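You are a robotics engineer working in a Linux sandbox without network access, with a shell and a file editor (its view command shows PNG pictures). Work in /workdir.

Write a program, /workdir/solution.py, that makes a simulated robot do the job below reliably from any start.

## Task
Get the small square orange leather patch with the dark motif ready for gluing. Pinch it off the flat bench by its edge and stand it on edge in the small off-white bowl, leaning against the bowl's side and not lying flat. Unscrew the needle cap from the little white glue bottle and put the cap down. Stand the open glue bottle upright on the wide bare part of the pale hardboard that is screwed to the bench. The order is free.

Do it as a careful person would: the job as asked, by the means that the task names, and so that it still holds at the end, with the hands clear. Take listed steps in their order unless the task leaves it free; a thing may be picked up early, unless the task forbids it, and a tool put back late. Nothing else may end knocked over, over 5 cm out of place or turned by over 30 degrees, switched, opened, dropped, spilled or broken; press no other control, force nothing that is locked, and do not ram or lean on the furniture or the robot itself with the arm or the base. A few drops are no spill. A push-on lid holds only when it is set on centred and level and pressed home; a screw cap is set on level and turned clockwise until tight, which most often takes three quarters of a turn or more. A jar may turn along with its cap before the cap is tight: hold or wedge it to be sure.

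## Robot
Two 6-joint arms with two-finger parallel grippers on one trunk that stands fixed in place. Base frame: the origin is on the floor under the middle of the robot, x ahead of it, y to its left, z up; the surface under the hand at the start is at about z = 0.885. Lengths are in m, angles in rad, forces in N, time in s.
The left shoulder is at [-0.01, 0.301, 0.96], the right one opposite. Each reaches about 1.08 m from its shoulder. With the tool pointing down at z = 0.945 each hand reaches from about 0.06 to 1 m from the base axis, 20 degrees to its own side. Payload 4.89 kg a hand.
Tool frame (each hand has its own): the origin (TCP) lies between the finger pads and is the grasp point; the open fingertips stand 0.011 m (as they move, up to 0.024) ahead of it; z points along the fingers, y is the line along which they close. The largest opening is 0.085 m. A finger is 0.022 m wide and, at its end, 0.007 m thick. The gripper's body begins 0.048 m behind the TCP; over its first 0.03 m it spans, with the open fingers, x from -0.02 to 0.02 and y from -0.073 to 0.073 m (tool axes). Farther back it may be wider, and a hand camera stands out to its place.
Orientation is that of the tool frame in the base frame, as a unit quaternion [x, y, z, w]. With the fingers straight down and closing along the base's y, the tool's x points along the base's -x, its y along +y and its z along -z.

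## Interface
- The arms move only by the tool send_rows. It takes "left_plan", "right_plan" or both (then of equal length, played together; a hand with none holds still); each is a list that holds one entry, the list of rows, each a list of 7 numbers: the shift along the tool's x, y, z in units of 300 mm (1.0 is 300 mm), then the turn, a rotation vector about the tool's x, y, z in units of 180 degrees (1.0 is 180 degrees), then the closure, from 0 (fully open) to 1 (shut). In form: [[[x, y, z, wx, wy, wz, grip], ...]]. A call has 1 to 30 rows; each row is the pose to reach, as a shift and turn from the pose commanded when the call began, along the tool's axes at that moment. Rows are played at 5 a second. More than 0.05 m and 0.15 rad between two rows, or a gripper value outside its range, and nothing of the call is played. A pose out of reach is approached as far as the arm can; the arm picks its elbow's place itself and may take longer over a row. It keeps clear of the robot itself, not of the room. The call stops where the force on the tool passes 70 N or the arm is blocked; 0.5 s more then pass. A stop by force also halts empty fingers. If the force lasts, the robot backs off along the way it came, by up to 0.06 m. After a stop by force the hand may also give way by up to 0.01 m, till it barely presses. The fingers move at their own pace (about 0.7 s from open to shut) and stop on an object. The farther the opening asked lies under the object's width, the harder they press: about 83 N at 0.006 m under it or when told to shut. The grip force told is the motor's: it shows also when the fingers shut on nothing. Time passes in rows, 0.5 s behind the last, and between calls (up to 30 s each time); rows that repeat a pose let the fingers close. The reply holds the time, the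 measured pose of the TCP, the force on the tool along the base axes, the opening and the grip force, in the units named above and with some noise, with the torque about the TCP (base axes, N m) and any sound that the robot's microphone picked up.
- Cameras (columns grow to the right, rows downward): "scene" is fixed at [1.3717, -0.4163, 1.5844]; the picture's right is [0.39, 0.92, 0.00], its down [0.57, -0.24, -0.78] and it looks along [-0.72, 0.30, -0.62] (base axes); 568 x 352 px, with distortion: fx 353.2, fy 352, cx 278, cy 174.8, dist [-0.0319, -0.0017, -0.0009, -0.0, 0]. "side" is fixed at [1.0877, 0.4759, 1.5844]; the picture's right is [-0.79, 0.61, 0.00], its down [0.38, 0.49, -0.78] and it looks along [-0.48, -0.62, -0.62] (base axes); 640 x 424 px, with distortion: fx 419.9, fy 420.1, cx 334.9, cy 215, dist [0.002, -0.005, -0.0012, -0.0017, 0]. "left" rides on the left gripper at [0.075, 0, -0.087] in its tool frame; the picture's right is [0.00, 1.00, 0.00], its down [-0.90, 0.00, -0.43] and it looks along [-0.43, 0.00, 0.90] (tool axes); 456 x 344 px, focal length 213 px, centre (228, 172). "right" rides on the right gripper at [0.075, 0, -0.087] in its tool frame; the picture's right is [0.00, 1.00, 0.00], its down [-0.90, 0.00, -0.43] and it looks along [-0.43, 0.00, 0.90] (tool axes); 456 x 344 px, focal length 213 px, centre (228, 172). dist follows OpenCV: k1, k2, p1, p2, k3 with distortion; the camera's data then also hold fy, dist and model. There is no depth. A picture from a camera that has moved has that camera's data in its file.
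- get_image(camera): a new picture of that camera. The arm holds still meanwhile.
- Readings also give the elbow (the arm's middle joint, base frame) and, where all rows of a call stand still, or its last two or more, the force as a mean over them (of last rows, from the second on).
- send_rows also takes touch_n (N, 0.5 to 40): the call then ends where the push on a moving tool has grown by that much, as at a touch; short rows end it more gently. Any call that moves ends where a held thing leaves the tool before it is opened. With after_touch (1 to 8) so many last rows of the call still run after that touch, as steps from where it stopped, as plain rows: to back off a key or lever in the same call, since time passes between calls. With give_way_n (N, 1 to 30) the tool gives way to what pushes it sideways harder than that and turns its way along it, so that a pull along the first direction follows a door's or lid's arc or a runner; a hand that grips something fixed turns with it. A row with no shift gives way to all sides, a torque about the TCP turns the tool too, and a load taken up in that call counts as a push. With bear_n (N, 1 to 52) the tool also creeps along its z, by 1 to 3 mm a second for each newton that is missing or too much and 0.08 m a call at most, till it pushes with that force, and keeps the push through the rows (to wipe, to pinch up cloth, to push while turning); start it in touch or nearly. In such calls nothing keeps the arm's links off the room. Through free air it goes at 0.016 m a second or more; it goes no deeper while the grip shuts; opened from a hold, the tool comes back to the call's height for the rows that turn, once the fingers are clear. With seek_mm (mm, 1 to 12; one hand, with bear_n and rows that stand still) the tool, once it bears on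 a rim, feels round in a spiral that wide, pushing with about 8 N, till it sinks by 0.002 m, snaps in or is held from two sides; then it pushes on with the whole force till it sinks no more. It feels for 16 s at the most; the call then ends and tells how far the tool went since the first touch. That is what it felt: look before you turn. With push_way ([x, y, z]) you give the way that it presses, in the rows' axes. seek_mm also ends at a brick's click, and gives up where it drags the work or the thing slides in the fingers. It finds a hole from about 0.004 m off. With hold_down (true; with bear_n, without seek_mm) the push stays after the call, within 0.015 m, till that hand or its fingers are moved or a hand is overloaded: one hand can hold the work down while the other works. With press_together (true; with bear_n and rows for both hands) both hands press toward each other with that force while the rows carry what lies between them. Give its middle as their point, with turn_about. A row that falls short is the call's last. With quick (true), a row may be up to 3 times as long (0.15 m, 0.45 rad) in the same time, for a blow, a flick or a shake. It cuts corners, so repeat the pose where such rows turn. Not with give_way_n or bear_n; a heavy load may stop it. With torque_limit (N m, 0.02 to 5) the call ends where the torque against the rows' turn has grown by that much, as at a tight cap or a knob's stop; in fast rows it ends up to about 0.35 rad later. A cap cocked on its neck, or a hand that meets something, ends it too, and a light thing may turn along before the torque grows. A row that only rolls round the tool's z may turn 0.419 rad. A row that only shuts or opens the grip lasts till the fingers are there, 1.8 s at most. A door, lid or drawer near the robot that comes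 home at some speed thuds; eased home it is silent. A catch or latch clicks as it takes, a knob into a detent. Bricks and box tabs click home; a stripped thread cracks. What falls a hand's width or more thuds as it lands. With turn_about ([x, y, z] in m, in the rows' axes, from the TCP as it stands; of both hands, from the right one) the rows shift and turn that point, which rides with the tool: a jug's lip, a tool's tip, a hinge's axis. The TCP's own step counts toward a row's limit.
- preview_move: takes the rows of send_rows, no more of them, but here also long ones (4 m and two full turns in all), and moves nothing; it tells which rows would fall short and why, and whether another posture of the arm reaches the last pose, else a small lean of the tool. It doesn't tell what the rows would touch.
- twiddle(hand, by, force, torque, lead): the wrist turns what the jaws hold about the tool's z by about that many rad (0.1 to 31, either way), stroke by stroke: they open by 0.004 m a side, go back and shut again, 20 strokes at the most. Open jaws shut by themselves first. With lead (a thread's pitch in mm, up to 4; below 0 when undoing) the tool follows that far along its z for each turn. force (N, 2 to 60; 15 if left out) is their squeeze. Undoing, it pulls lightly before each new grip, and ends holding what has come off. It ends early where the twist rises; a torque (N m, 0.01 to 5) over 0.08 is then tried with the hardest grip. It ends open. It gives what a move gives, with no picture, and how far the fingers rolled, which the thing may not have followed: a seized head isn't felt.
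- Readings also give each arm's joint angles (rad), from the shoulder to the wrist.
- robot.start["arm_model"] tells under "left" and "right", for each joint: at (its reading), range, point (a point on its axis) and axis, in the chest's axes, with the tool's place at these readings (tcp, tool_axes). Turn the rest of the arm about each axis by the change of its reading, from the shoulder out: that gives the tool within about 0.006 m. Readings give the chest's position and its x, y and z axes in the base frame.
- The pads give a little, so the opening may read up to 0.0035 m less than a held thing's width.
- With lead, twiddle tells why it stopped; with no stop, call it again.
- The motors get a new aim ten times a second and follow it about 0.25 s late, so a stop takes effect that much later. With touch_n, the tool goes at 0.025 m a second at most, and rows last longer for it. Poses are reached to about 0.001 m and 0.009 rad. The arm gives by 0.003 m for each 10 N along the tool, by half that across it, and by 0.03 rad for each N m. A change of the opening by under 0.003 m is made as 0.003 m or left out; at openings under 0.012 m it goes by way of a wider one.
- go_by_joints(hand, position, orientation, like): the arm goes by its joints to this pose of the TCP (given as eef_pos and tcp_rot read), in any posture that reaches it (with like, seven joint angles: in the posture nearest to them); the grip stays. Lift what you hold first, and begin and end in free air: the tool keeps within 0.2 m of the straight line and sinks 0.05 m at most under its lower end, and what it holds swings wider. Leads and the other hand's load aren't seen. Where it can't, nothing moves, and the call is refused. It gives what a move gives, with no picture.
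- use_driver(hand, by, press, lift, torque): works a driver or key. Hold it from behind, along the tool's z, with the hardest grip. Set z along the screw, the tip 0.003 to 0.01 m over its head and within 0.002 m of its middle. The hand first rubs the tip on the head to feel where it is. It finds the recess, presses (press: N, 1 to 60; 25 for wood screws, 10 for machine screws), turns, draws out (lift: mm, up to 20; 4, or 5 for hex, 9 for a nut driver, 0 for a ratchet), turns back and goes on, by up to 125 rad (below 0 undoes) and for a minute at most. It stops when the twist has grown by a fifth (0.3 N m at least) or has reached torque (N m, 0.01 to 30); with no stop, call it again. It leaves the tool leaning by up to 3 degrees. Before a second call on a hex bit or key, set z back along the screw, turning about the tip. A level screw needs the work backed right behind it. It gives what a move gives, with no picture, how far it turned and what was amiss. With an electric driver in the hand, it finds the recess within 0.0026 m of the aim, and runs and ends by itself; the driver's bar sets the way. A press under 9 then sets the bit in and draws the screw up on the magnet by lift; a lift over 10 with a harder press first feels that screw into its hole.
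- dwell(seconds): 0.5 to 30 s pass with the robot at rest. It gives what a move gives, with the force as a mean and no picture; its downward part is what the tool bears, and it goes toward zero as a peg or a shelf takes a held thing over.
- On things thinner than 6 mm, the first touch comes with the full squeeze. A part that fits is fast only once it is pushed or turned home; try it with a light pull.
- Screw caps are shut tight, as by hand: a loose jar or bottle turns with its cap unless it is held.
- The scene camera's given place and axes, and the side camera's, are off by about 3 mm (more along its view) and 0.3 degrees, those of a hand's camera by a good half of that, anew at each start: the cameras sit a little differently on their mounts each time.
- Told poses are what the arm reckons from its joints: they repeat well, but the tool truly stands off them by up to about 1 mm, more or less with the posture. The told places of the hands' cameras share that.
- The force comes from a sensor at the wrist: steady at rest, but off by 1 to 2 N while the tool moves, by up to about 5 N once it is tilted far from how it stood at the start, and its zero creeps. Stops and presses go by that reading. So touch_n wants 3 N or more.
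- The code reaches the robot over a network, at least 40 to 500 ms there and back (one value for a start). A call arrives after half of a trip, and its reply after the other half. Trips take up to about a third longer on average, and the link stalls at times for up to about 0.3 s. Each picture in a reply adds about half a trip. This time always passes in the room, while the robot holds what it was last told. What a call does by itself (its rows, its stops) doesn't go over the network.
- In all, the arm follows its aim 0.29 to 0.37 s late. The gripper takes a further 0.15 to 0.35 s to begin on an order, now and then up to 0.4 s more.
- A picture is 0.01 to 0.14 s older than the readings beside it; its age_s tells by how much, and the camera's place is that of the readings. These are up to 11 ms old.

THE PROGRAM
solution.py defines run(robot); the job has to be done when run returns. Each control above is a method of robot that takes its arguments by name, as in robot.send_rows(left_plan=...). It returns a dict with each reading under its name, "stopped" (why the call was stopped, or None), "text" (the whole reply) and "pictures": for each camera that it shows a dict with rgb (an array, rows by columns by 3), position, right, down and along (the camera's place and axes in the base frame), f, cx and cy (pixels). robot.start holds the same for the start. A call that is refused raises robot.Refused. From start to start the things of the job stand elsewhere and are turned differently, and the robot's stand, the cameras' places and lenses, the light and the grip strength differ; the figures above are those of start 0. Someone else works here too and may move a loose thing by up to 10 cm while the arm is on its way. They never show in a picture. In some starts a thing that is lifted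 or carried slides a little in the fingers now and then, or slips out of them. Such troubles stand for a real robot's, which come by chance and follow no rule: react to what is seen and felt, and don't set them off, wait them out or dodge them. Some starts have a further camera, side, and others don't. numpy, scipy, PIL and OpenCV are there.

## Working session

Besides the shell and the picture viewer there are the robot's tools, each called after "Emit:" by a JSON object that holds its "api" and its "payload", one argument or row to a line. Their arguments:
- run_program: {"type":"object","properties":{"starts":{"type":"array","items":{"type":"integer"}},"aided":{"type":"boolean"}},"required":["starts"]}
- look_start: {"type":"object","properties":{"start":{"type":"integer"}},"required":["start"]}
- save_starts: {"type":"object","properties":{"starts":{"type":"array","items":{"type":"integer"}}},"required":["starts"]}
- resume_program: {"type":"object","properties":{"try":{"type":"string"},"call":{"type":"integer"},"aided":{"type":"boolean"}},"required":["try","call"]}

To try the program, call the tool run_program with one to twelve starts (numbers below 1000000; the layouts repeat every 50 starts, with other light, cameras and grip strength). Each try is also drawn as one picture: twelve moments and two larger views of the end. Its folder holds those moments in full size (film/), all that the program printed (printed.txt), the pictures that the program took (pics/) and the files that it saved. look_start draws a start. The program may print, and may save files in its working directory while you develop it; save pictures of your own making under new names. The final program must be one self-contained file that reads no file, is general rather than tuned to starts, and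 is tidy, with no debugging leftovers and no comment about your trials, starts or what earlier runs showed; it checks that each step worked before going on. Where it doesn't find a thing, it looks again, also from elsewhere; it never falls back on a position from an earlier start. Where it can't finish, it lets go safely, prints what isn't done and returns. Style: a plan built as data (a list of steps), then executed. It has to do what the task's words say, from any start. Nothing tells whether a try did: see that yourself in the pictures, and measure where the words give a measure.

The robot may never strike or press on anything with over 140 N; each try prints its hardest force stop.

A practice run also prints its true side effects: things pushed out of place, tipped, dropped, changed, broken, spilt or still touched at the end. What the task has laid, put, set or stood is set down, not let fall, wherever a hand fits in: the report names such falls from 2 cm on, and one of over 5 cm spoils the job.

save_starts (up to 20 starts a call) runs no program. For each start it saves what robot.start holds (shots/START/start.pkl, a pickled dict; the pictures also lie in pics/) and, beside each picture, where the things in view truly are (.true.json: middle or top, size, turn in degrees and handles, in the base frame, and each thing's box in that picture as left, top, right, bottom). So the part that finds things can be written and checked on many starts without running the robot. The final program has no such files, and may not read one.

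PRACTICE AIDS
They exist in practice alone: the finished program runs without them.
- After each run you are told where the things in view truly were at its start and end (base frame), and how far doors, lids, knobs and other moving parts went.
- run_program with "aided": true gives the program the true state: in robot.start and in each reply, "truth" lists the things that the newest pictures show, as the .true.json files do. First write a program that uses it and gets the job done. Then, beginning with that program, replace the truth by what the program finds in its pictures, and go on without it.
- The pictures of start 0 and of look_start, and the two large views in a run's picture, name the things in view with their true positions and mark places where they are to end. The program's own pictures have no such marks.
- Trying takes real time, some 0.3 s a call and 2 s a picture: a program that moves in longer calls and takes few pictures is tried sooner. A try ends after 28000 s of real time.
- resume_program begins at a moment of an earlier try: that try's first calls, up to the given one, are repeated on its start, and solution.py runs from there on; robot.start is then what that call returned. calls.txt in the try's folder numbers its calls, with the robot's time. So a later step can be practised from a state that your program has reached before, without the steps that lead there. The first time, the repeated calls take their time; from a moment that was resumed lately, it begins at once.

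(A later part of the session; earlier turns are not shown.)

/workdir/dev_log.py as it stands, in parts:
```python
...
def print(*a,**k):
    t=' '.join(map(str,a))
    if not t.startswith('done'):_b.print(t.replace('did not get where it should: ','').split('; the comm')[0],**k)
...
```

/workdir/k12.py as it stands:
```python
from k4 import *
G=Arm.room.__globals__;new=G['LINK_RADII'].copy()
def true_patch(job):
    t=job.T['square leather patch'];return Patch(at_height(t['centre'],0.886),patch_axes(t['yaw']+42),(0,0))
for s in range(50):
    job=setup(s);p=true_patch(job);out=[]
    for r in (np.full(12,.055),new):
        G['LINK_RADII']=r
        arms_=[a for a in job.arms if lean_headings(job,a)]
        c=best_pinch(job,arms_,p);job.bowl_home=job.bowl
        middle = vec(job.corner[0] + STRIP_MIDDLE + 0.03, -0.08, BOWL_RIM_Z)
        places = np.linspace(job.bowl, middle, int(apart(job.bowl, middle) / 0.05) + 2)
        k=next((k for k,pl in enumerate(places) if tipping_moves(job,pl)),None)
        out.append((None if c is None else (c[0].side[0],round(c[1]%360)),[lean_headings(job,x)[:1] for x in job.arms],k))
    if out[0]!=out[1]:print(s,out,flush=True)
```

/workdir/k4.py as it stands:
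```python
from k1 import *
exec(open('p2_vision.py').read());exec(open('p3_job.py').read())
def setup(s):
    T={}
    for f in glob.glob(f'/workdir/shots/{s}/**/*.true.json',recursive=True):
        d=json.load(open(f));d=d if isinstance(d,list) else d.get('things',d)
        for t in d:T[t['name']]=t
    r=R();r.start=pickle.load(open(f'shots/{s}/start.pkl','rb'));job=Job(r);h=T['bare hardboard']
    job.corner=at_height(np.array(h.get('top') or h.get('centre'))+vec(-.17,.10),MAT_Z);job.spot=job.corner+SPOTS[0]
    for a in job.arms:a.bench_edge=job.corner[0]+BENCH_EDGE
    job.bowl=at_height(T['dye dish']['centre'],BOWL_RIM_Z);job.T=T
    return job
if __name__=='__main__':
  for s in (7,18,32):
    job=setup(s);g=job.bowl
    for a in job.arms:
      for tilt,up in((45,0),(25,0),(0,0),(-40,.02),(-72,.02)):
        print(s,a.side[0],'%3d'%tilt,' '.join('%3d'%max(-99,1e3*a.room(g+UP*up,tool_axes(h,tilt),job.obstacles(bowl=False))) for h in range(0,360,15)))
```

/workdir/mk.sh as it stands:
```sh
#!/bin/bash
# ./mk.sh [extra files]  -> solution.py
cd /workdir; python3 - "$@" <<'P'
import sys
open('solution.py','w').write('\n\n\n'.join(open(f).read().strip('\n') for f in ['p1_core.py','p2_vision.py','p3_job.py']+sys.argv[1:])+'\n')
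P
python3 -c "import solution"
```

```bash
cd /workdir && sed -i "s/;new=G\['LINK_RADII'\].copy()//; s/for r in (np.full(12,.055),new):/for r in (.055,.075):/; s/G\['LINK_RADII'\]=r/G['FOREARM_END_RADIUS']=r/" k12.py && timeout 560 python3 k12.py; ./mk.sh; diff v/solution_048.py solution.py
```

```text
42 [(('r', 88), [[120], []], 0), (None, [[120], []], 0)]
39c39
< LINK_RADIUS = 0.055
---
> LINK_RADIUS, FOREARM_END_RADIUS = 0.055, 0.075
71a72,77
> def gap(balls, radii, cylinders):
>     """Least distance from the balls to upright cylinders (middle, radius, top)."""
>     return min(np.min(np.hypot(np.maximum(np.hypot(*(balls - middle)[:, :2].T) - radius, 0),
>                                np.maximum(balls[:, 2] - top, 0)) - radii) for middle, radius, top in cylinders)
> 
> 
120a127
>         self.blocked_postures = []
174,175c181,182
<         """Least gap that a pose leaves to the bench, the trunk and upright
<         cylinders (middle, radius, top); negative if the arm can't take the pose."""
---
>         """Least gap that a pose leaves to the bench, the trunk and the obstacles;
>         negative if the arm can't take the pose, or has met something there."""
177c184
<         if angles is None:
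---
>         if angles is None or any(np.abs(angles - posture).max() < 0.15 for posture in self.blocked_postures):
181,183c188
<         balls = np.vstack([place + HAND_BALLS[:, :3] @ axes.T, links])
<         radii = np.r_[HAND_BALLS[:, 3], np.full(len(links), LINK_RADIUS)]
<         gaps = [links[:, 2].min() - LINK_RADIUS - MAT_Z]
---
>         bench = (place, np.inf, MAT_Z)
185,188c190,192
<         for middle, radius, top in [*trunk, *obstacles]:
<             beside = np.maximum(np.hypot(*(balls - middle)[:, :2].T) - radius, 0)
<             gaps.append(np.min(np.hypot(beside, np.maximum(balls[:, 2] - top, 0)) - radii))
<         return min(gaps)
---
>         return min(gap(place + HAND_BALLS[:, :3] @ axes.T, HAND_BALLS[:, 3], [*trunk, *obstacles]),
>                    gap(links, LINK_RADIUS, [bench, *trunk, *obstacles]),
>                    gap(joints[3:4], FOREARM_END_RADIUS, [bench, *obstacles]))
204a209,211
>         if "blocked" in (reply["stopped"] or ""):
>             self.blocked_postures.append(self.read("joint angles"))
>             raise Trouble(f"the {self.side} arm has met something")
302c309,310
<             self.move(at_height(self.pose[0], BENCH_Z + 0.01), step=0.002, hold=0, touch_n=3)
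---
>             with suppress(Trouble):
>                 self.move(at_height(self.pose[0], BENCH_Z + 0.01), step=0.002, hold=0, touch_n=3)
```

```bash
cd /workdir && cp solution.py v/solution_054.py; ls runs | grep -cE "start5[0-9][0-9]$"
```

```text
0
```

Emit:
{"api": "run_program", "payload": {
  "starts": [547,542,529,532,500,505,507,512,521,525,530,538]
}}

```text
start 547: the program ran to its end; ended at 469 s after 237 calls; force stops 0; side effects: none; picture: runs/054_start547/film.png
truly, at the start (base frame, m): square leather patch middle [0.219, 0.177, 0.886], turned -162.0 degrees; dye dish middle [0.305, -0.355, 0.903], turned -145.0 degrees; glue bottle middle [0.888, 0.141, 0.923], turned -90.0 degrees; bare hardboard top [0.66, -0.375, 0.888], turned -90.0 degrees; leather pocket strip middle [0.653, 0.084, 0.89], turned -86.0 degrees; leather pocket strip middle [0.656, 0.075, 0.892], turned -90.0 degrees; leather pocket strip middle [0.665, 0.063, 0.894], turned -98.0 degrees; leather pocket strip middle [0.667, 0.063, 0.895], turned -98.0 degrees; rounded leather panel middle [0.645, 0.242, 0.896], turned -85.0 degrees; rounded leather panel middle [0.636, 0.256, 0.893], turned -86.0 degrees; rounded leather panel middle [0.647, 0.247, 0.894], turned -83.0 degrees; rounded leather panel middle [0.63, 0.263, 0.891], turned -89.0 degrees; grid mat middle [0.729, 0.05, 0.889], turned -90.0 degrees; rosette tooling stamp middle [0.625, -0.506, 0.893], turned -90.0 degrees; lever punch ram middle [0.66, -0.625, 1.066], slid to -0.0 (shut 0.0, open 0.036); camouflage wallet blank middle [0.678, -0.104, 0.892], turned -104.0 degrees
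truly, at the end (base frame, m): square leather patch middle [0.3, -0.382, 0.913], turned 10.0 degrees; dye dish middle [0.305, -0.358, 0.903], turned -146.0 degrees; glue bottle middle [0.587, -0.344, 0.921], turned -129.0 degrees; bare hardboard top [0.66, -0.375, 0.888], turned -90.0 degrees; lever punch ram middle [0.66, -0.625, 1.066], slid to -0.0 (shut 0.0, open 0.036); lever punch lever middle [0.688, -0.679, 1.221], turned to -0.0 degrees (shut 0.0, open 90.0); rosette tooling stamp middle [0.625, -0.506, 0.893], turned -90.0 degrees; rotary tool middle [0.626, 0.397, 0.9], turned -6.0 degrees; needle cap middle [0.671, -0.339, 0.908], turned -126.0 degrees; rounded leather panel middle [0.63, 0.263, 0.891], turned -89.0 degrees; rounded leather panel middle [0.636, 0.256, 0.893], turned -86.0 degrees; rounded leather panel middle [0.647, 0.247, 0.894], turned -83.0 degrees; rounded leather panel middle [0.645, 0.242, 0.896], turned -85.0 degrees; sanding drum middle [0.726, 0.386, 0.9], turned to 0.0 degrees (shut 0.0, open 360.0)
truly, parts that move: lever punch ram slides from 0 (shut) to 36 (open) mm: -0 at the start, -0 to -0 on the way, -0 at the end; lever punch lever turns from 0 (shut) to 90 (open) degrees: -0 at the start, -0 to -0 on the way, -0 at the end; sanding drum turns from 0 (shut) to 360 (open) degrees: 0 at the start, 0 to 0 on the way, 0 at the end
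stand_bottle: the bottle is not seen in its place in the hand
done: find the bare part of the hardboard
done: stand the glue bottle on the hardboard
done: unscrew the cap
done: put the cap down without letting it fall
done: lean the patch in the bowl

start 542: the program ran to its end; ended at 462 s after 203 calls; force stops 0; side effects: none; picture: runs/054_start542/film.png
truly, at the start (base frame, m): square leather patch middle [0.288, 0.106, 0.886], turned -134.0 degrees; dye dish middle [0.259, -0.22, 0.903], turned 91.0 degrees; glue bottle middle [0.888, 0.141, 0.923], turned -90.0 degrees; bare hardboard top [0.66, -0.375, 0.888], turned -90.0 degrees; rounded leather panel middle [0.646, 0.242, 0.896], turned -85.0 degrees; leather pocket strip middle [0.653, 0.084, 0.89], turned -86.0 degrees; rounded leather panel middle [0.647, 0.247, 0.894], turned -83.0 degrees; leather pocket strip middle [0.656, 0.075, 0.892], turned -90.0 degrees; rounded leather panel middle [0.636, 0.256, 0.893], turned -86.0 degrees; rounded leather panel middle [0.63, 0.263, 0.891], turned -89.0 degrees; leather pocket strip middle [0.667, 0.062, 0.895], turned -98.0 degrees; leather pocket strip middle [0.665, 0.063, 0.894], turned -98.0 degrees; grid mat middle [0.729, 0.05, 0.889], turned -90.0 degrees; rotary tool switch middle [0.591, 0.401, 0.918], slid to 0.0 (shut 0.0, open 0.007); rotary tool middle [0.626, 0.397, 0.9], turned -6.0 degrees; camouflage wallet blank middle [0.678, -0.104, 0.892], turned -104.0 degrees
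truly, at the end (base frame, m): square leather patch middle [0.254, -0.248, 0.913], turned -174.0 degrees; dye dish middle [0.258, -0.223, 0.903], turned 92.0 degrees; glue bottle middle [0.585, -0.345, 0.921], turned -128.0 degrees; bare hardboard top [0.66, -0.375, 0.888], turned -90.0 degrees; lever punch ram middle [0.66, -0.625, 1.066], slid to -0.0 (shut 0.0, open 0.036); rotary tool switch middle [0.591, 0.401, 0.918], slid to 0.0 (shut 0.0, open 0.007); lever punch lever middle [0.688, -0.679, 1.221], turned to -0.0 degrees (shut 0.0, open 90.0); rosette tooling stamp middle [0.625, -0.506, 0.893], turned -90.0 degrees; rotary tool middle [0.626, 0.397, 0.9], turned -6.0 degrees; needle cap middle [0.667, -0.341, 0.908], turned -126.0 degrees; rounded leather panel middle [0.63, 0.263, 0.891], turned -89.0 degrees; rounded leather panel middle [0.636, 0.256, 0.893], turned -86.0 degrees; rounded leather panel middle [0.647, 0.247, 0.894], turned -83.0 degrees; rounded leather panel middle [0.646, 0.242, 0.896], turned -85.0 degrees; sanding drum middle [0.726, 0.385, 0.9], turned to 0.0 degrees (shut 0.0, open 360.0)
truly, parts that move: rotary tool switch slides from 0 (shut) to 7 (open) mm: 0 at the start, 0 to 0 on the way, 0 at the end; lever punch ram slides from 0 (shut) to 36 (open) mm: -0 at the start, -0 to -0 on the way, -0 at the end; sanding drum turns from 0 (shut) to 360 (open) degrees: 0 at the start, 0 to 0 on the way, 0 at the end; lever punch lever turns from 0 (shut) to 90 (open) degrees: -0 at the start, -0 to -0 on the way, -0 at the end
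done: find the bare part of the hardboard
done: stand the glue bottle on the hardboard
done: unscrew the cap
done: put the cap down without letting it fall
done: lean the patch in the bowl

start 529: the program ran to its end; ended at 463 s after 210 calls; force stops 0; side effects: none; picture: runs/054_start529/film.png
truly, at the start (base frame, m): square leather patch middle [0.366, 0.134, 0.886], turned -146.0 degrees; dye dish middle [0.293, -0.246, 0.903], turned 140.0 degrees; glue bottle middle [0.938, 0.141, 0.923], turned -90.0 degrees; bare hardboard top [0.71, -0.375, 0.888], turned -90.0 degrees; rounded leather panel middle [0.696, 0.242, 0.896], turned -85.0 degrees; rounded leather panel middle [0.68, 0.263, 0.891], turned -89.0 degrees; rounded leather panel middle [0.686, 0.256, 0.893], turned -86.0 degrees; rounded leather panel middle [0.697, 0.247, 0.894], turned -83.0 degrees; rotary tool switch middle [0.641, 0.401, 0.918], slid to 0.0 (shut 0.0, open 0.007); rosette tooling stamp middle [0.675, -0.506, 0.893], turned -90.0 degrees; leather pocket strip middle [0.703, 0.084, 0.89], turned -86.0 degrees; leather pocket strip middle [0.706, 0.075, 0.892], turned -90.0 degrees; lever punch ram middle [0.71, -0.625, 1.066], slid to -0.0 (shut 0.0, open 0.036); camouflage wallet blank middle [0.728, -0.104, 0.892], turned -104.0 degrees; leather pocket strip middle [0.715, 0.063, 0.894], turned -98.0 degrees; leather pocket strip middle [0.717, 0.062, 0.895], turned -98.0 degrees
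truly, at the end (base frame, m): square leather patch middle [0.28, -0.269, 0.913], turned 168.0 degrees; dye dish middle [0.291, -0.247, 0.903], turned 141.0 degrees; glue bottle middle [0.636, -0.343, 0.921], turned -130.0 degrees; bare hardboard top [0.71, -0.375, 0.888], turned -90.0 degrees; lever punch ram middle [0.71, -0.625, 1.066], slid to -0.0 (shut 0.0, open 0.036); lever punch lever middle [0.738, -0.679, 1.221], turned to -0.0 degrees (shut 0.0, open 90.0); rosette tooling stamp middle [0.675, -0.506, 0.893], turned -90.0 degrees; rotary tool middle [0.676, 0.397, 0.9], turned -6.0 degrees
truly, parts that move: rotary tool switch slides from 0 (shut) to 7 (open) mm: 0 at the start, 0 to 0 on the way, 0 at the end; lever punch ram slides from 0 (shut) to 36 (open) mm: -0 at the start, -0 to -0 on the way, -0 at the end; lever punch lever turns from 0 (shut) to 90 (open) degrees: -0 at the start, -0 to -0 on the way, -0 at the end; sanding drum turns from 0 (shut) to 360 (open) degrees: 0 at the start, 0 to 0 on the way, 0 at the end
done: find the bare part of the hardboard
done: stand the glue bottle on the hardboard
done: unscrew the cap
done: put the cap down without letting it fall
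done: lean the patch in the bowl

start 532: the program ran to its end; ended at 493 s after 209 calls; force stops 0; side effects: none; picture: runs/054_start532/film.png
truly, at the start (base frame, m): square leather patch middle [0.285, 0.179, 0.886], turned 69.0 degrees; dye dish middle [0.316, -0.436, 0.903], turned -128.0 degrees; glue bottle middle [0.888, 0.141, 0.923], turned -90.0 degrees; bare hardboard top [0.66, -0.375, 0.888], turned -90.0 degrees; camouflage wallet blank middle [0.678, -0.104, 0.892], turned -104.0 degrees; rosette tooling stamp middle [0.625, -0.506, 0.893], turned -90.0 degrees; rounded leather panel middle [0.646, 0.242, 0.896], turned -85.0 degrees; rounded leather panel middle [0.636, 0.256, 0.893], turned -86.0 degrees; rounded leather panel middle [0.63, 0.263, 0.891], turned -89.0 degrees; rounded leather panel middle [0.647, 0.247, 0.894], turned -83.0 degrees; leather pocket strip middle [0.653, 0.084, 0.89], turned -86.0 degrees; leather pocket strip middle [0.667, 0.062, 0.895], turned -98.0 degrees; leather pocket strip middle [0.665, 0.063, 0.894], turned -98.0 degrees; lever punch ram middle [0.66, -0.625, 1.066], slid to -0.0 (shut 0.0, open 0.036); leather pocket strip middle [0.656, 0.075, 0.892], turned -90.0 degrees; grid mat middle [0.729, 0.05, 0.889], turned -90.0 degrees
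truly, at the end (base frame, m): square leather patch middle [0.295, -0.451, 0.912], turned -28.0 degrees; dye dish middle [0.314, -0.436, 0.903], turned -127.0 degrees; glue bottle middle [0.586, -0.346, 0.921], turned -130.0 degrees; bare hardboard top [0.66, -0.375, 0.888], turned -90.0 degrees; lever punch ram middle [0.66, -0.625, 1.066], slid to -0.0 (shut 0.0, open 0.036); lever punch lever middle [0.688, -0.679, 1.221], turned to -0.0 degrees (shut 0.0, open 90.0); rosette tooling stamp middle [0.625, -0.506, 0.893], turned -90.0 degrees; rotary tool middle [0.626, 0.397, 0.9], turned -6.0 degrees; needle cap middle [0.667, -0.342, 0.908], turned -127.0 degrees; rounded leather panel middle [0.63, 0.263, 0.891], turned -89.0 degrees; rounded leather panel middle [0.636, 0.256, 0.893], turned -86.0 degrees; rounded leather panel middle [0.647, 0.247, 0.894], turned -83.0 degrees; rounded leather panel middle [0.646, 0.242, 0.896], turned -85.0 degrees; sanding drum middle [0.726, 0.385, 0.9], turned to 0.0 degrees (shut 0.0, open 360.0)
truly, parts that move: lever punch ram slides from 0 (shut) to 36 (open) mm: -0 at the start, -0 to -0 on the way, -0 at the end; sanding drum turns from 0 (shut) to 360 (open) degrees: 0 at the start, 0 to 0 on the way, 0 at the end; lever punch lever turns from 0 (shut) to 90 (open) degrees: -0 at the start, -0 to -0 on the way, -0 at the end
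done: find the bare part of the hardboard
done: stand the glue bottle on the hardboard
done: unscrew the cap
done: put the cap down without letting it fall
done: lean the patch in the bowl

start 500: the program ran to its end; ended at 422 s after 190 calls; force stops 0; side effects: none; picture: runs/054_start500/film.png
truly, at the start (base frame, m): square leather patch middle [0.518, -0.206, 0.886], turned -45.0 degrees; dye dish middle [0.361, -0.402, 0.903], turned 79.0 degrees; glue bottle middle [0.988, 0.091, 0.923], turned -90.0 degrees; bare hardboard top [0.76, -0.425, 0.888], turned -90.0 degrees; lever punch ram middle [0.76, -0.675, 1.066], slid to -0.0 (shut 0.0, open 0.036); rosette tooling stamp middle [0.725, -0.556, 0.893], turned -90.0 degrees; leather pocket strip middle [0.753, 0.034, 0.89], turned -86.0 degrees; rounded leather panel middle [0.745, 0.192, 0.896], turned -85.0 degrees; rounded leather panel middle [0.73, 0.213, 0.891], turned -89.0 degrees; rounded leather panel middle [0.736, 0.206, 0.893], turned -86.0 degrees; leather pocket strip middle [0.756, 0.025, 0.892], turned -90.0 degrees; rounded leather panel middle [0.747, 0.197, 0.894], turned -83.0 degrees; leather pocket strip middle [0.765, 0.013, 0.894], turned -98.0 degrees; lever punch lever middle [0.788, -0.729, 1.221], turned to -0.0 degrees (shut 0.0, open 90.0); leather pocket strip middle [0.767, 0.013, 0.895], turned -98.0 degrees
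truly, at the end (base frame, m): square leather patch middle [0.357, -0.429, 0.913], turned -174.0 degrees; dye dish middle [0.361, -0.405, 0.903], turned 80.0 degrees; glue bottle middle [0.69, -0.394, 0.921], turned -129.0 degrees; bare hardboard top [0.76, -0.425, 0.888], turned -90.0 degrees; lever punch ram middle [0.76, -0.675, 1.066], slid to -0.0 (shut 0.0, open 0.036)
truly, parts that move: lever punch ram slides from 0 (shut) to 36 (open) mm: -0 at the start, -0 to -0 on the way, -0 at the end; lever punch lever turns from 0 (shut) to 90 (open) degrees: -0 at the start, -0 to -0 on the way, -0 at the end; sanding drum turns from 0 (shut) to 360 (open) degrees: 0 at the start, 0 to 0 on the way, 0 at the end
done: find the bare part of the hardboard
done: stand the glue bottle on the hardboard
done: unscrew the cap
done: put the cap down without letting it fall
done: lean the patch in the bowl

start 505: the program ran to its end; ended at 450 s after 217 calls; force stops 0; side effects: none; picture: runs/054_start505/film.png
truly, at the start (base frame, m): square leather patch middle [0.345, -0.091, 0.886], turned 29.0 degrees; dye dish middle [0.456, -0.138, 0.903], turned -60.0 degrees; glue bottle middle [0.938, 0.141, 0.923], turned -90.0 degrees; bare hardboard top [0.71, -0.375, 0.888], turned -90.0 degrees; leather pocket strip middle [0.703, 0.084, 0.89], turned -86.0 degrees; leather pocket strip middle [0.706, 0.075, 0.892], turned -90.0 degrees; rounded leather panel middle [0.696, 0.242, 0.896], turned -85.0 degrees; rounded leather panel middle [0.686, 0.256, 0.893], turned -86.0 degrees; leather pocket strip middle [0.715, 0.063, 0.894], turned -98.0 degrees; leather pocket strip middle [0.717, 0.062, 0.895], turned -98.0 degrees;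 rounded leather panel middle [0.697, 0.247, 0.894], turned -83.0 degrees; rounded leather panel middle [0.68, 0.263, 0.891], turned -89.0 degrees; grid mat middle [0.779, 0.05, 0.889], turned -90.0 degrees; rotary tool switch middle [0.641, 0.401, 0.918], slid to 0.0 (shut 0.0, open 0.007); rotary tool middle [0.676, 0.397, 0.9], turned -6.0 degrees; camouflage wallet blank middle [0.728, -0.104, 0.892], turned -104.0 degrees
truly, at the end (base frame, m): square leather patch middle [0.477, -0.155, 0.913], turned -113.0 degrees; dye dish middle [0.458, -0.14, 0.903], turned -60.0 degrees; glue bottle middle [0.637, -0.343, 0.921], turned -129.0 degrees; bare hardboard top [0.71, -0.375, 0.888], turned -90.0 degrees; lever punch ram middle [0.71, -0.625, 1.066], slid to -0.0 (shut 0.0, open 0.036); lever punch lever middle [0.738, -0.679, 1.221], turned to -0.0 degrees (shut 0.0, open 90.0); rosette tooling stamp middle [0.675, -0.506, 0.893], turned -90.0 degrees; rotary tool middle [0.676, 0.397, 0.9], turned -6.0 degrees
truly, parts that move: rotary tool switch slides from 0 (shut) to 7 (open) mm: 0 at the start, 0 to 0 on the way, 0 at the end; lever punch ram slides from 0 (shut) to 36 (open) mm: -0 at the start, -0 to -0 on the way, -0 at the end; lever punch lever turns from 0 (shut) to 90 (open) degrees: -0 at the start, -0 to -0 on the way, -0 at the end; sanding drum turns from 0 (shut) to 360 (open) degrees: 0 at the start, 0 to 0 on the way, 0 at the end
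pinch_patch: the right hand did not get where it should: stopped in row 4 (right hand): the held thing left the tool; the commanded pose is now the measured one
done: find the bare part of the hardboard
done: stand the glue bottle on the hardboard
done: unscrew the cap
done: put the cap down without letting it fall
done: lean the patch in the bowl

start 507: the program ran to its end; ended at 454 s after 231 calls; force stops 0; side effects: none; picture: runs/054_start507/film.png
truly, at the start (base frame, m): square leather patch middle [0.352, 0.118, 0.886], turned 2.0 degrees; dye dish middle [0.381, -0.46, 0.903], turned -108.0 degrees; glue bottle middle [0.888, 0.141, 0.923], turned -90.0 degrees; bare hardboard top [0.66, -0.375, 0.888], turned -90.0 degrees; lever punch ram middle [0.66, -0.625, 1.066], slid to -0.0 (shut 0.0, open 0.036); leather pocket strip middle [0.653, 0.084, 0.89], turned -86.0 degrees; leather pocket strip middle [0.656, 0.075, 0.892], turned -90.0 degrees; leather pocket strip middle [0.667, 0.062, 0.895], turned -98.0 degrees; leather pocket strip middle [0.665, 0.063, 0.894], turned -98.0 degrees; rounded leather panel middle [0.646, 0.242, 0.896], turned -85.0 degrees; rosette tooling stamp middle [0.625, -0.506, 0.893], turned -90.0 degrees; rounded leather panel middle [0.647, 0.247, 0.894], turned -83.0 degrees; rounded leather panel middle [0.636, 0.256, 0.893], turned -86.0 degrees; rounded leather panel middle [0.63, 0.263, 0.891], turned -89.0 degrees; grid mat middle [0.729, 0.05, 0.889], turned -90.0 degrees; lever punch lever middle [0.688, -0.679, 1.221], turned to -0.0 degrees (shut 0.0, open 90.0)
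truly, at the end (base frame, m): square leather patch middle [0.377, -0.486, 0.913], turned -174.0 degrees; dye dish middle [0.38, -0.462, 0.903], turned -107.0 degrees; glue bottle middle [0.586, -0.337, 0.921], turned -99.0 degrees; bare hardboard top [0.66, -0.375, 0.888], turned -90.0 degrees; lever punch ram middle [0.66, -0.625, 1.066], slid to -0.0 (shut 0.0, open 0.036); lever punch lever middle [0.688, -0.679, 1.221], turned to -0.0 degrees (shut 0.0, open 90.0); rosette tooling stamp middle [0.625, -0.506, 0.893], turned -90.0 degrees; rotary tool middle [0.626, 0.397, 0.9], turned -6.0 degrees; needle cap middle [0.669, -0.337, 0.908], turned -109.0 degrees; rounded leather panel middle [0.63, 0.263, 0.891], turned -89.0 degrees; rounded leather panel middle [0.636, 0.256, 0.893], turned -86.0 degrees; rounded leather panel middle [0.647, 0.247, 0.894], turned -83.0 degrees; rounded leather panel middle [0.646, 0.242, 0.896], turned -85.0 degrees; sanding drum middle [0.726, 0.385, 0.9], turned to 0.0 degrees (shut 0.0, open 360.0)
truly, parts that move: lever punch ram slides from 0 (shut) to 36 (open) mm: -0 at the start, -0 to -0 on the way, -0 at the end; lever punch lever turns from 0 (shut) to 90 (open) degrees: -0 at the start, -0 to -0 on the way, -0 at the end; rotary tool switch slides from 0 (shut) to 7 (open) mm: 0 at the start, 0 to 0 on the way, 0 at the end; sanding drum turns from 0 (shut) to 360 (open) degrees: 0 at the start, 0 to 0 on the way, 0 at the end; gauge lift key slides from 0 (shut) to 16 (open) mm: -0 at the start, -0 to -0 on the way, -0 at the end
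stand_bottle: the bottle is not seen in its place in the hand
done: find the bare part of the hardboard
done: stand the glue bottle on the hardboard
done: unscrew the cap
done: put the cap down without letting it fall
done: lean the patch in the bowl

start 512: the program ran to its end; ended at 488 s after 241 calls; force stops 0; side effects: none; picture: runs/054_start512/film.png
truly, at the start (base frame, m): square leather patch middle [0.499, -0.174, 0.888], turned -176.0 degrees; dye dish middle [0.399, -0.403, 0.903], turned 113.0 degrees; glue bottle middle [0.938, 0.191, 0.923], turned -90.0 degrees; bare hardboard top [0.71, -0.325, 0.888], turned -90.0 degrees; rosette tooling stamp middle [0.675, -0.456, 0.893], turned -90.0 degrees; lever punch ram middle [0.71, -0.575, 1.066], slid to -0.0 (shut 0.0, open 0.036); camouflage wallet blank middle [0.728, -0.054, 0.892], turned -104.0 degrees; lever punch lever middle [0.738, -0.629, 1.221], turned to -0.0 degrees (shut 0.0, open 90.0)
truly, at the end (base frame, m): square leather patch middle [0.402, -0.429, 0.912], turned 32.0 degrees; dye dish middle [0.398, -0.405, 0.903], turned 113.0 degrees; glue bottle middle [0.636, -0.292, 0.921], turned -128.0 degrees; bare hardboard top [0.71, -0.325, 0.888], turned -90.0 degrees; lever punch ram middle [0.71, -0.575, 1.066], slid to -0.0 (shut 0.0, open 0.036); lever punch lever middle [0.738, -0.629, 1.221], turned to -0.0 degrees (shut 0.0, open 90.0); rosette tooling stamp middle [0.675, -0.456, 0.893], turned -90.0 degrees; rotary tool middle [0.676, 0.447, 0.9], turned -6.0 degrees; rounded leather panel middle [0.68, 0.313, 0.891], turned -89.0 degrees; rounded leather panel middle [0.686, 0.306, 0.893], turned -86.0 degrees
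truly, parts that move: lever punch ram slides from 0 (shut) to 36 (open) mm: -0 at the start, -0 to -0 on the way, -0 at the end; lever punch lever turns from 0 (shut) to 90 (open) degrees: -0 at the start, -0 to -0 on the way, -0 at the end; sanding drum turns from 0 (shut) to 360 (open) degrees: 0 at the start, 0 to 0 on the way, 0 at the end; gauge lift key slides from 0 (shut) to 16 (open) mm: -0 at the start, -0 to -0 on the way, -0 at the end; gauge foot slides from 0 (shut) to 16 (open) mm: -0 at the start, -0 to -0 on the way, -0 at the end; top drawer slides from 0 (shut) to 475 (open) mm: 0 at the start, 0 to 0 on the way, 0 at the end
pinch_patch: the fingers did not catch the patch's edges
pinch_patch: the fingers did not catch the patch's edges
done: find the bare part of the hardboard
done: stand the glue bottle on the hardboard
done: unscrew the cap
done: put the cap down without letting it fall
done: lean the patch in the bowl

start 521: the program ran to its end; ended at 436 s after 196 calls; force stops 0; side effects: none; picture: runs/054_start521/film.png
truly, at the start (base frame, m): square leather patch middle [0.398, 0.197, 0.886], turned 56.0 degrees; dye dish middle [0.323, -0.406, 0.903], turned 88.0 degrees; glue bottle middle [0.938, 0.191, 0.923], turned -90.0 degrees; bare hardboard top [0.71, -0.325, 0.888], turned -90.0 degrees; lever punch ram middle [0.71, -0.575, 1.066], slid to -0.0 (shut 0.0, open 0.036); leather pocket strip middle [0.703, 0.134, 0.89], turned -86.0 degrees; leather pocket strip middle [0.706, 0.125, 0.892], turned -90.0 degrees; leather pocket strip middle [0.715, 0.113, 0.894], turned -98.0 degrees; leather pocket strip middle [0.717, 0.112, 0.895], turned -98.0 degrees; rosette tooling stamp middle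 [0.675, -0.456, 0.893], turned -90.0 degrees; rounded leather panel middle [0.696, 0.292, 0.896], turned -85.0 degrees; rounded leather panel middle [0.697, 0.297, 0.894], turned -83.0 degrees; rounded leather panel middle [0.686, 0.306, 0.893], turned -86.0 degrees; rounded leather panel middle [0.68, 0.313, 0.891], turned -89.0 degrees; lever punch lever middle [0.738, -0.629, 1.221], turned to -0.0 degrees (shut 0.0, open 90.0); grid mat middle [0.779, 0.1, 0.889], turned -90.0 degrees
truly, at the end (base frame, m): square leather patch middle [0.302, -0.422, 0.912], turned -30.0 degrees; dye dish middle [0.32, -0.407, 0.903], turned 87.0 degrees; glue bottle middle [0.637, -0.291, 0.921], turned -129.0 degrees; bare hardboard top [0.71, -0.325, 0.888], turned -90.0 degrees; lever punch ram middle [0.71, -0.575, 1.066], slid to -0.0 (shut 0.0, open 0.036); lever punch lever middle [0.738, -0.629, 1.221], turned to -0.0 degrees (shut 0.0, open 90.0); rotary tool middle [0.676, 0.447, 0.9], turned -6.0 degrees; rosette tooling stamp middle [0.675, -0.456, 0.893], turned -90.0 degrees; rounded leather panel middle [0.68, 0.313, 0.891], turned -89.0 degrees; rounded leather panel middle [0.686, 0.306, 0.893], turned -86.0 degrees
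truly, parts that move: lever punch ram slides from 0 (shut) to 36 (open) mm: -0 at the start, -0 to -0 on the way, -0 at the end; lever punch lever turns from 0 (shut) to 90 (open) degrees: -0 at the start, -0 to -0 on the way, -0 at the end; rotary tool switch slides from 0 (shut) to 7 (open) mm: 0 at the start, 0 to 0 on the way, 0 at the end; sanding drum turns from 0 (shut) to 360 (open) degrees: 0 at the start, 0 to 0 on the way, 0 at the end
done: find the bare part of the hardboard
done: stand the glue bottle on the hardboard
done: unscrew the cap
done: put the cap down without letting it fall
done: lean the patch in the bowl

start 525: the program ran to its end; ended at 396 s after 196 calls; force stops 0; side effects: none; picture: runs/054_start525/film.png
truly, at the start (base frame, m): square leather patch middle [0.433, 0.051, 0.886], turned -117.0 degrees; dye dish middle [0.44, -0.155, 0.903], turned 78.0 degrees; glue bottle middle [0.938, 0.191, 0.923], turned -90.0 degrees; bare hardboard top [0.71, -0.325, 0.888], turned -90.0 degrees; camouflage wallet blank middle [0.728, -0.054, 0.892], turned -104.0 degrees; rosette tooling stamp middle [0.675, -0.456, 0.893], turned -90.0 degrees; lever punch ram middle [0.71, -0.575, 1.066], slid to -0.0 (shut 0.0, open 0.036); leather pocket strip middle [0.703, 0.134, 0.89], turned -86.0 degrees; leather pocket strip middle [0.706, 0.125, 0.892], turned -90.0 degrees; leather pocket strip middle [0.715, 0.113, 0.894], turned -98.0 degrees; leather pocket strip middle [0.717, 0.112, 0.895], turned -98.0 degrees; rounded leather panel middle [0.696, 0.292, 0.896], turned -85.0 degrees; rounded leather panel middle [0.686, 0.306, 0.893], turned -86.0 degrees; rounded leather panel middle [0.68, 0.313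, 0.891], turned -89.0 degrees; rounded leather panel middle [0.697, 0.297, 0.894], turned -83.0 degrees
truly, at the end (base frame, m): square leather patch middle [0.46, -0.174, 0.912], turned 73.0 degrees; dye dish middle [0.442, -0.158, 0.903], turned 77.0 degrees; glue bottle middle [0.637, -0.291, 0.921], turned -128.0 degrees; bare hardboard top [0.71, -0.325, 0.888], turned -90.0 degrees; lever punch ram middle [0.71, -0.575, 1.066], slid to -0.0 (shut 0.0, open 0.036); rotary tool switch middle [0.641, 0.451, 0.918], slid to 0.0 (shut 0.0, open 0.007); lever punch lever middle [0.738, -0.629, 1.221], turned to -0.0 degrees (shut 0.0, open 90.0); rotary tool middle [0.676, 0.447, 0.9], turned -6.0 degrees; rosette tooling stamp middle [0.675, -0.456, 0.893], turned -90.0 degrees; rounded leather panel middle [0.68, 0.313, 0.891], turned -89.0 degrees; rounded leather panel middle [0.686, 0.306, 0.893], turned -86.0 degrees
truly, parts that move: lever punch ram slides from 0 (shut) to 36 (open) mm: -0 at the start, -0 to -0 on the way, -0 at the end; rotary tool switch slides from 0 (shut) to 7 (open) mm: 0 at the start, 0 to 0 on the way, 0 at the end; lever punch lever turns from 0 (shut) to 90 (open) degrees: -0 at the start, -0 to -0 on the way, -0 at the end; sanding drum turns from 0 (shut) to 360 (open) degrees: 0 at the start, 0 to 0 on the way, 0 at the end
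done: find the bare part of the hardboard
done: stand the glue bottle on the hardboard
done: unscrew the cap
done: put the cap down without letting it fall
done: lean the patch in the bowl

start 530: the program ran to its end; ended at 409 s after 186 calls; force stops 0; side effects: none; picture: runs/054_start530/film.png
truly, at the start (base frame, m): square leather patch middle [0.326, -0.013, 0.886], turned -8.0 degrees; dye dish middle [0.428, -0.071, 0.903], turned -98.0 degrees; glue bottle middle [0.938, 0.141, 0.923], turned -90.0 degrees; bare hardboard top [0.71, -0.375, 0.888], turned -90.0 degrees; rounded leather panel middle [0.696, 0.242, 0.896], turned -85.0 degrees; rounded leather panel middle [0.686, 0.256, 0.893], turned -86.0 degrees; rounded leather panel middle [0.68, 0.263, 0.891], turned -89.0 degrees; rounded leather panel middle [0.697, 0.247, 0.894], turned -83.0 degrees; rotary tool switch middle [0.641, 0.401, 0.918], slid to 0.0 (shut 0.0, open 0.007); leather pocket strip middle [0.703, 0.084, 0.89], turned -86.0 degrees; leather pocket strip middle [0.706, 0.075, 0.892], turned -90.0 degrees; leather pocket strip middle [0.715, 0.063, 0.894], turned -98.0 degrees; leather pocket strip middle [0.717, 0.062, 0.895], turned -98.0 degrees; camouflage wallet blank middle [0.728, -0.104, 0.892], turned -104.0 degrees; rotary tool middle [0.676, 0.397, 0.9], turned -6.0 degrees; grid mat middle [0.779, 0.05, 0.889], turned -90.0 degrees
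truly, at the end (base frame, m): square leather patch middle [0.415, -0.095, 0.912], turned -8.0 degrees; dye dish middle [0.427, -0.074, 0.903], turned -99.0 degrees; glue bottle middle [0.64, -0.343, 0.921], turned -129.0 degrees; bare hardboard top [0.71, -0.375, 0.888], turned -90.0 degrees; rotary tool switch middle [0.641, 0.401, 0.918], slid to 0.0 (shut 0.0, open 0.007); lever punch ram middle [0.71, -0.625, 1.066], slid to -0.0 (shut 0.0, open 0.036); lever punch lever middle [0.738, -0.679, 1.221], turned to -0.0 degrees (shut 0.0, open 90.0); rosette tooling stamp middle [0.675, -0.506, 0.893], turned -90.0 degrees; rotary tool middle [0.676, 0.397, 0.9], turned -6.0 degrees
truly, parts that move: rotary tool switch slides from 0 (shut) to 7 (open) mm: 0 at the start, 0 to 0 on the way, 0 at the end; lever punch ram slides from 0 (shut) to 36 (open) mm: -0 at the start, -0 to -0 on the way, -0 at the end; lever punch lever turns from 0 (shut) to 90 (open) degrees: -0 at the start, -0 to -0 on the way, -0 at the end; sanding drum turns from 0 (shut) to 360 (open) degrees: 0 at the start, 0 to 0 on the way, 0 at the end
done: find the bare part of the hardboard
done: stand the glue bottle on the hardboard
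done: unscrew the cap
done: put the cap down without letting it fall
done: lean the patch in the bowl

start 538: the program ran to its end; ended at 376 s after 187 calls; force stops 0; side effects: none; picture: runs/054_start538/film.png
truly, at the start (base frame, m): square leather patch middle [0.323, -0.109, 0.886], turned -117.0 degrees; dye dish middle [0.349, -0.218, 0.903], turned 112.0 degrees; glue bottle middle [0.938, 0.141, 0.923], turned -90.0 degrees; bare hardboard top [0.71, -0.375, 0.888], turned -90.0 degrees; rosette tooling stamp middle [0.675, -0.506, 0.893], turned -90.0 degrees; lever punch ram middle [0.71, -0.625, 1.066], slid to -0.0 (shut 0.0, open 0.036); camouflage wallet blank middle [0.728, -0.104, 0.892], turned -104.0 degrees; leather pocket strip middle [0.703, 0.084, 0.89], turned -86.0 degrees; leather pocket strip middle [0.706, 0.075, 0.892], turned -90.0 degrees; lever punch lever middle [0.738, -0.679, 1.221], turned to -0.0 degrees (shut 0.0, open 90.0); leather pocket strip middle [0.715, 0.063, 0.894], turned -98.0 degrees; leather pocket strip middle [0.717, 0.062, 0.895], turned -98.0 degrees; rounded leather panel middle [0.696, 0.242, 0.896], turned -85.0 degrees; rounded leather panel middle [0.686, 0.256, 0.893], turned -86.0 degrees; rounded leather panel middle [0.68, 0.263, 0.891], turned -89.0 degrees; rounded leather panel middle [0.697, 0.247, 0.894], turned -83.0 degrees
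truly, at the end (base frame, m): square leather patch middle [0.345, -0.192, 0.912], turned -149.0 degrees; dye dish middle [0.348, -0.216, 0.903], turned 112.0 degrees; glue bottle middle [0.637, -0.342, 0.921], turned -129.0 degrees; bare hardboard top [0.71, -0.375, 0.888], turned -90.0 degrees; lever punch ram middle [0.71, -0.625, 1.066], slid to -0.0 (shut 0.0, open 0.036); lever punch lever middle [0.738, -0.679, 1.221], turned to -0.0 degrees (shut 0.0, open 90.0); rosette tooling stamp middle [0.675, -0.506, 0.893], turned -90.0 degrees; rotary tool middle [0.676, 0.397, 0.9], turned -6.0 degrees
truly, parts that move: lever punch ram slides from 0 (shut) to 36 (open) mm: -0 at the start, -0 to -0 on the way, -0 at the end; lever punch lever turns from 0 (shut) to 90 (open) degrees: -0 at the start, -0 to -0 on the way, -0 at the end; sanding drum turns from 0 (shut) to 360 (open) degrees: 0 at the start, 0 to 0 on the way, 0 at the end
done: find the bare part of the hardboard
done: stand the glue bottle on the hardboard
done: unscrew the cap
done: put the cap down without letting it fall
done: lean the patch in the bowl
```

```bash
cd /workdir; python3 - <<'P'
from PIL import Image,ImageDraw
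import glob,json,numpy as np
S=[547,542,529,532,500,505,507,512,521,525,530,538]
W=Image.new('RGB',(4*400,3*400))
for k,s in enumerate(S):
    ps=sorted(glob.glob(f'runs/054_start{s}/pics/*.png'))
    a=Image.open(ps[-1]).convert('RGB');b=Image.open(ps[-2]).convert('RGB')
    x,y=(k%4)*400,(k//4)*400
    f=sorted(glob.glob(f'runs/054_start{s}/film/*.png'))[-1]
    W.paste(Image.open(f).convert('RGB').crop((140,110,440,260)).resize((400,200),Image.LANCZOS),(x,y))
    W.paste(b.resize((200,151)),(x,y+200));W.paste(a.resize((200,151)),(x+200,y+200))
    ImageDraw.Draw(W).text((x+4,y+4),str(s),fill='yellow')
W.save('end054.png')
for s in (547,507):
    print(s,[p.split('/')[-1] for p in sorted(glob.glob(f'runs/054_start{s}/pics/*.png'))][:26])
P
sed -n 1,5p runs/054_start547/calls.txt
```

```text
547 ['000_left.png', '000_right.png', '000_scene.png', '000_side.png', '005_right.png', '010_left.png', '014_right.png', '017_right.png', '021_left.png', '024_left.png', '030_left.png', '032_left.png', '035_left.png', '040_left.png', '049_right.png', '053_right.png', '057_right.png', '063_left.png', '065_left.png', '071_left.png', '073_left.png', '076_left.png', '080_left.png', '083_left.png', '085_left.png', '088_left.png']
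507 ['000_left.png', '000_right.png', '000_scene.png', '000_side.png', '005_right.png', '010_left.png', '014_right.png', '018_right.png', '022_left.png', '024_left.png', '030_left.png', '032_left.png', '035_left.png', '040_left.png', '049_right.png', '053_right.png', '057_right.png', '063_left.png', '065_left.png', '071_left.png', '073_left.png', '076_left.png', '080_left.png', '083_left.png', '085_left.png', '088_left.png']
1 3.5 s send_rows
2 4.9 s send_rows
3 7.5 s send_rows
4 7.6 s get_image
5 10.7 s send_rows
```

View /workdir/end054.png

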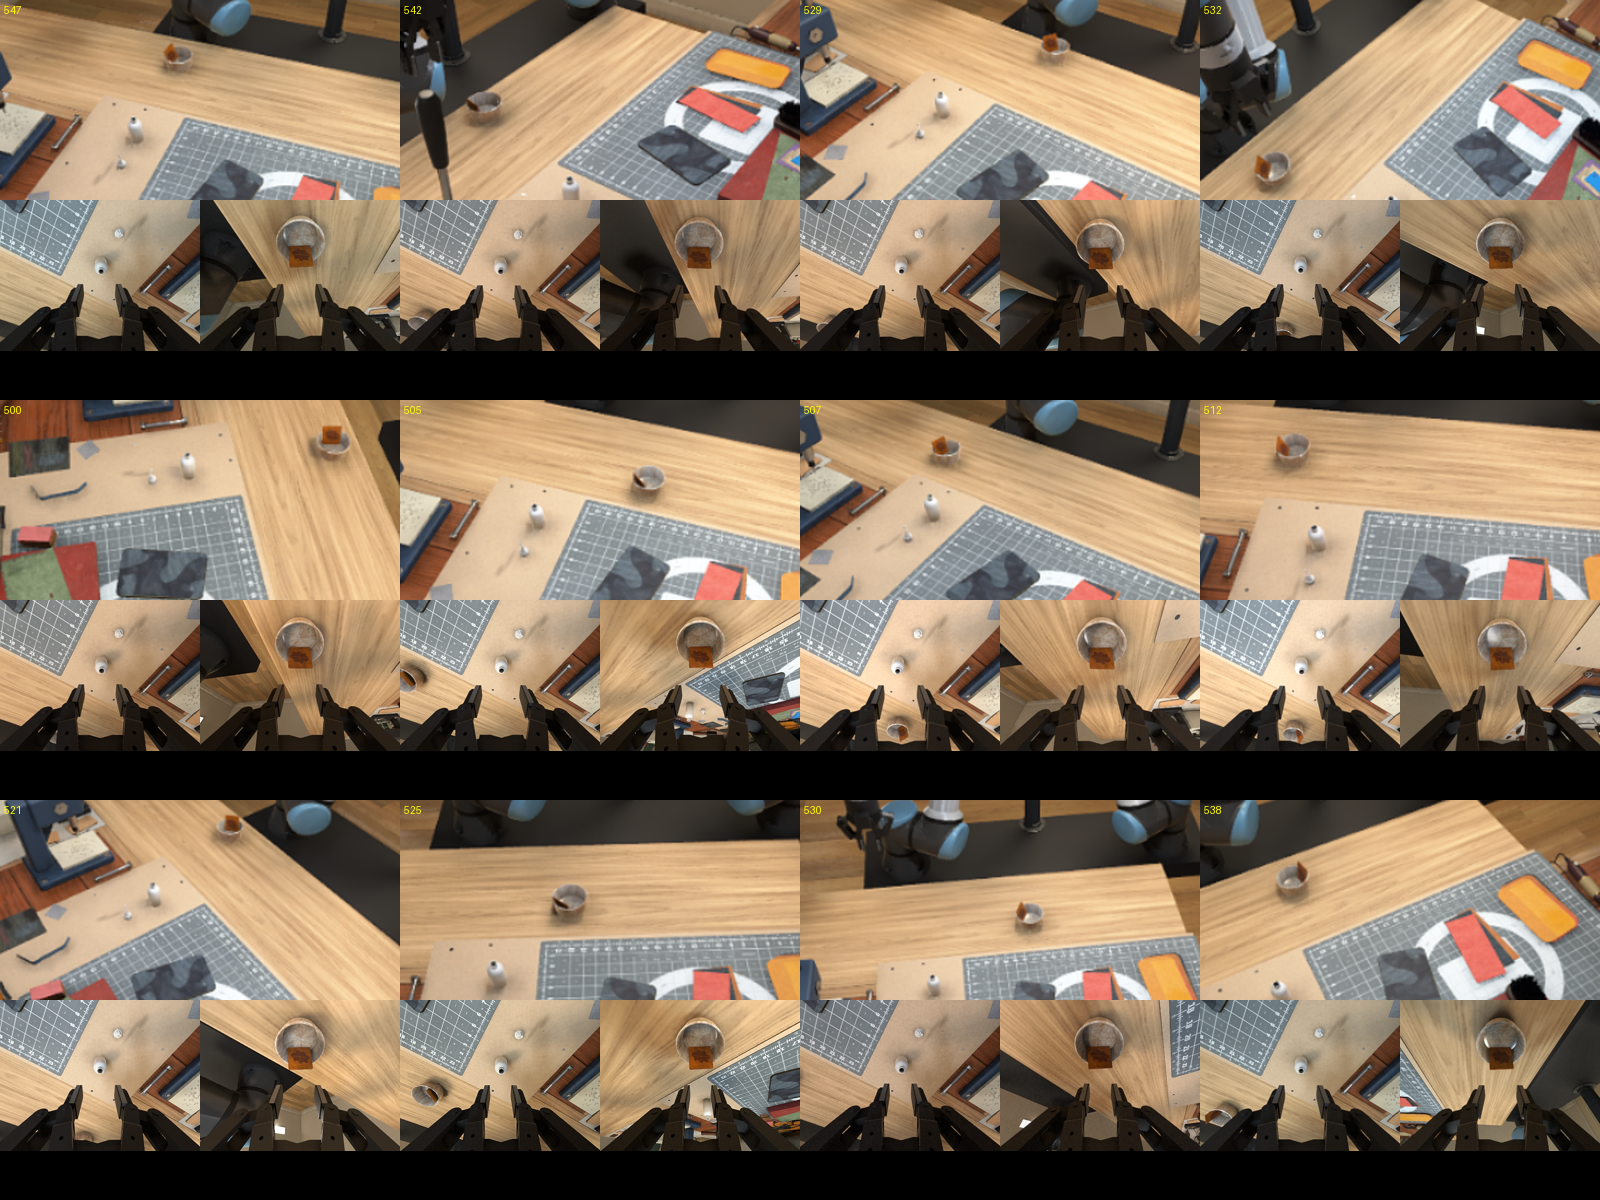

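```bash
cd /workdir && python3 - <<'P'
from PIL import Image,ImageDraw
W=Image.new('RGB',(3*456,2*344))
for r,s in enumerate((547,507)):
    for c,n in enumerate(('035','040','080')):
        W.paste(Image.open(f'runs/054_start{s}/pics/{n}_left.png').convert('RGB'),(c*456,r*344))
        ImageDraw.Draw(W).text((c*456+4,r*344+4),f'{s} {n}',fill='yellow')
W.save('alarm054.png')
P
grep -n "def find_held_bottle" -A22 p2_vision.py; grep -n "^def find_bottle" -A42 p2_vision.py
```

```text
259:def find_held_bottle(view, foot):
260-    """The foot of the bottle in the hand, which may have slid down from where it was; or None."""
261-    trials = np.concatenate([grid(foot - UP * drop, 0.003, 0.003, 0.0015).reshape(-1, 3)
262-                             for drop in np.arange(-0.004, 0.03, 0.001)])
263-    score = merit([view], lambda _: bottle_outline(trials, view, CAPPED), bottle_edge)
264-    seen, share = snap([view], lambda v, _: bottle_outline(v, view, CAPPED),
265-                       trials[score.argmax()], np.full(3, 0.002), bottle_edge, 3.0)
266-    return seen if share > 0.35 else None
267-
268-
269-def mouth_is_open(view, foot):
270-    """Whether the dark inside of the bottle shows from above."""
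271-    mouth = view.sample(view.blue, view.project(grid(foot + UP * 0.066, 0.005, 0.005, 0.001)))
272-    shoulder = view.sample(view.blue, view.trace(circle(foot + UP * 0.052, 0.012))[0])
273-    return np.nanmedian(shoulder) - np.nanpercentile(mouth, 15) > 0.3
274-
275-
276-def rims(view, around, half):
277-    """The likeliest places of the bowl's rim, a bright ring with grey inside it:
278-    each with how well it fits and the share of the ring that is seen."""
279-    around, ring = at_height(around, BOWL_RIM_Z), circle(vec(0, 0), RIM_RADIUS, 32)
280-    places = grid(around, half, half, np.linalg.norm(around - view.eye) / 150)
281-
247:def find_bottle(views, around, half, parts):
248-    """The foot of the upright bottle within a square around a place, or None."""
249-    places = grid(around, half, half, min(np.linalg.norm(around - view.eye) for view in views) / 100)
250-    places = places.reshape(-1, 3)
251-    white = np.min([plain_white(view, places) for view in views], 0)
252-    likely = np.argsort(-white)[:3000]
253-    score = merit(views, lambda view: bottle_outline(places[likely], view, parts), bottle_edge) + 0.4 * white[likely]
254-    (x, y), share = snap(views, lambda v, view: bottle_outline(vec(*v, around[2]), view, parts),
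255-                         places[likely[score.argmax()], :2], np.array([0.01, 0.01]), bottle_edge, 3.0)
256-    return vec(x, y, around[2]) if score.max() + share > 1.05 else None
257-
258-
259-def find_held_bottle(view, foot):
260-    """The foot of the bottle in the hand, which may have slid down from where it was; or None."""
261-    trials = np.concatenate([grid(foot - UP * drop, 0.003, 0.003, 0.0015).reshape(-1, 3)
262-                             for drop in np.arange(-0.004, 0.03, 0.001)])
263-    score = merit([view], lambda _: bottle_outline(trials, view, CAPPED), bottle_edge)
264-    seen, share = snap([view], lambda v, _: bottle_outline(v, view, CAPPED),
265-                       trials[score.argmax()], np.full(3, 0.002), bottle_edge, 3.0)
266-    return seen if share > 0.35 else None
267-
268-
269-def mouth_is_open(view, foot):
270-    """Whether the dark inside of the bottle shows from above."""
271-    mouth = view.sample(view.blue, view.project(grid(foot + UP * 0.066, 0.005, 0.005, 0.001)))
272-    shoulder = view.sample(view.blue, view.trace(circle(foot + UP * 0.052, 0.012))[0])
273-    return np.nanmedian(shoulder) - np.nanpercentile(mouth, 15) > 0.3
274-
275-
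276-def rims(view, around, half):
277-    """The likeliest places of the bowl's rim, a bright ring with grey inside it:
278-    each with how well it fits and the share of the ring that is seen."""
279-    around, ring = at_height(around, BOWL_RIM_Z), circle(vec(0, 0), RIM_RADIUS, 32)
280-    places = grid(around, half, half, np.linalg.norm(around - view.eye) / 150)
281-
282-    def score_of(middles):
283-        pixels, outward = view.trace(middles[:, None, None] + ring)
284-        bright = np.clip(rim_edge(view, pixels, outward), -0.5, 1)
285-        greyer = np.clip(-view.step(view.warm, pixels, 4 * outward) / 0.12, -0.5, 1)
286-        return np.nan_to_num(bright + greyer).sum(-1) / np.maximum(np.isfinite(bright + greyer).sum(-1), 22)
287-
288-    score = np.array([score_of(row) for row in places])
289-    for peak in peaks(score, 3):
```

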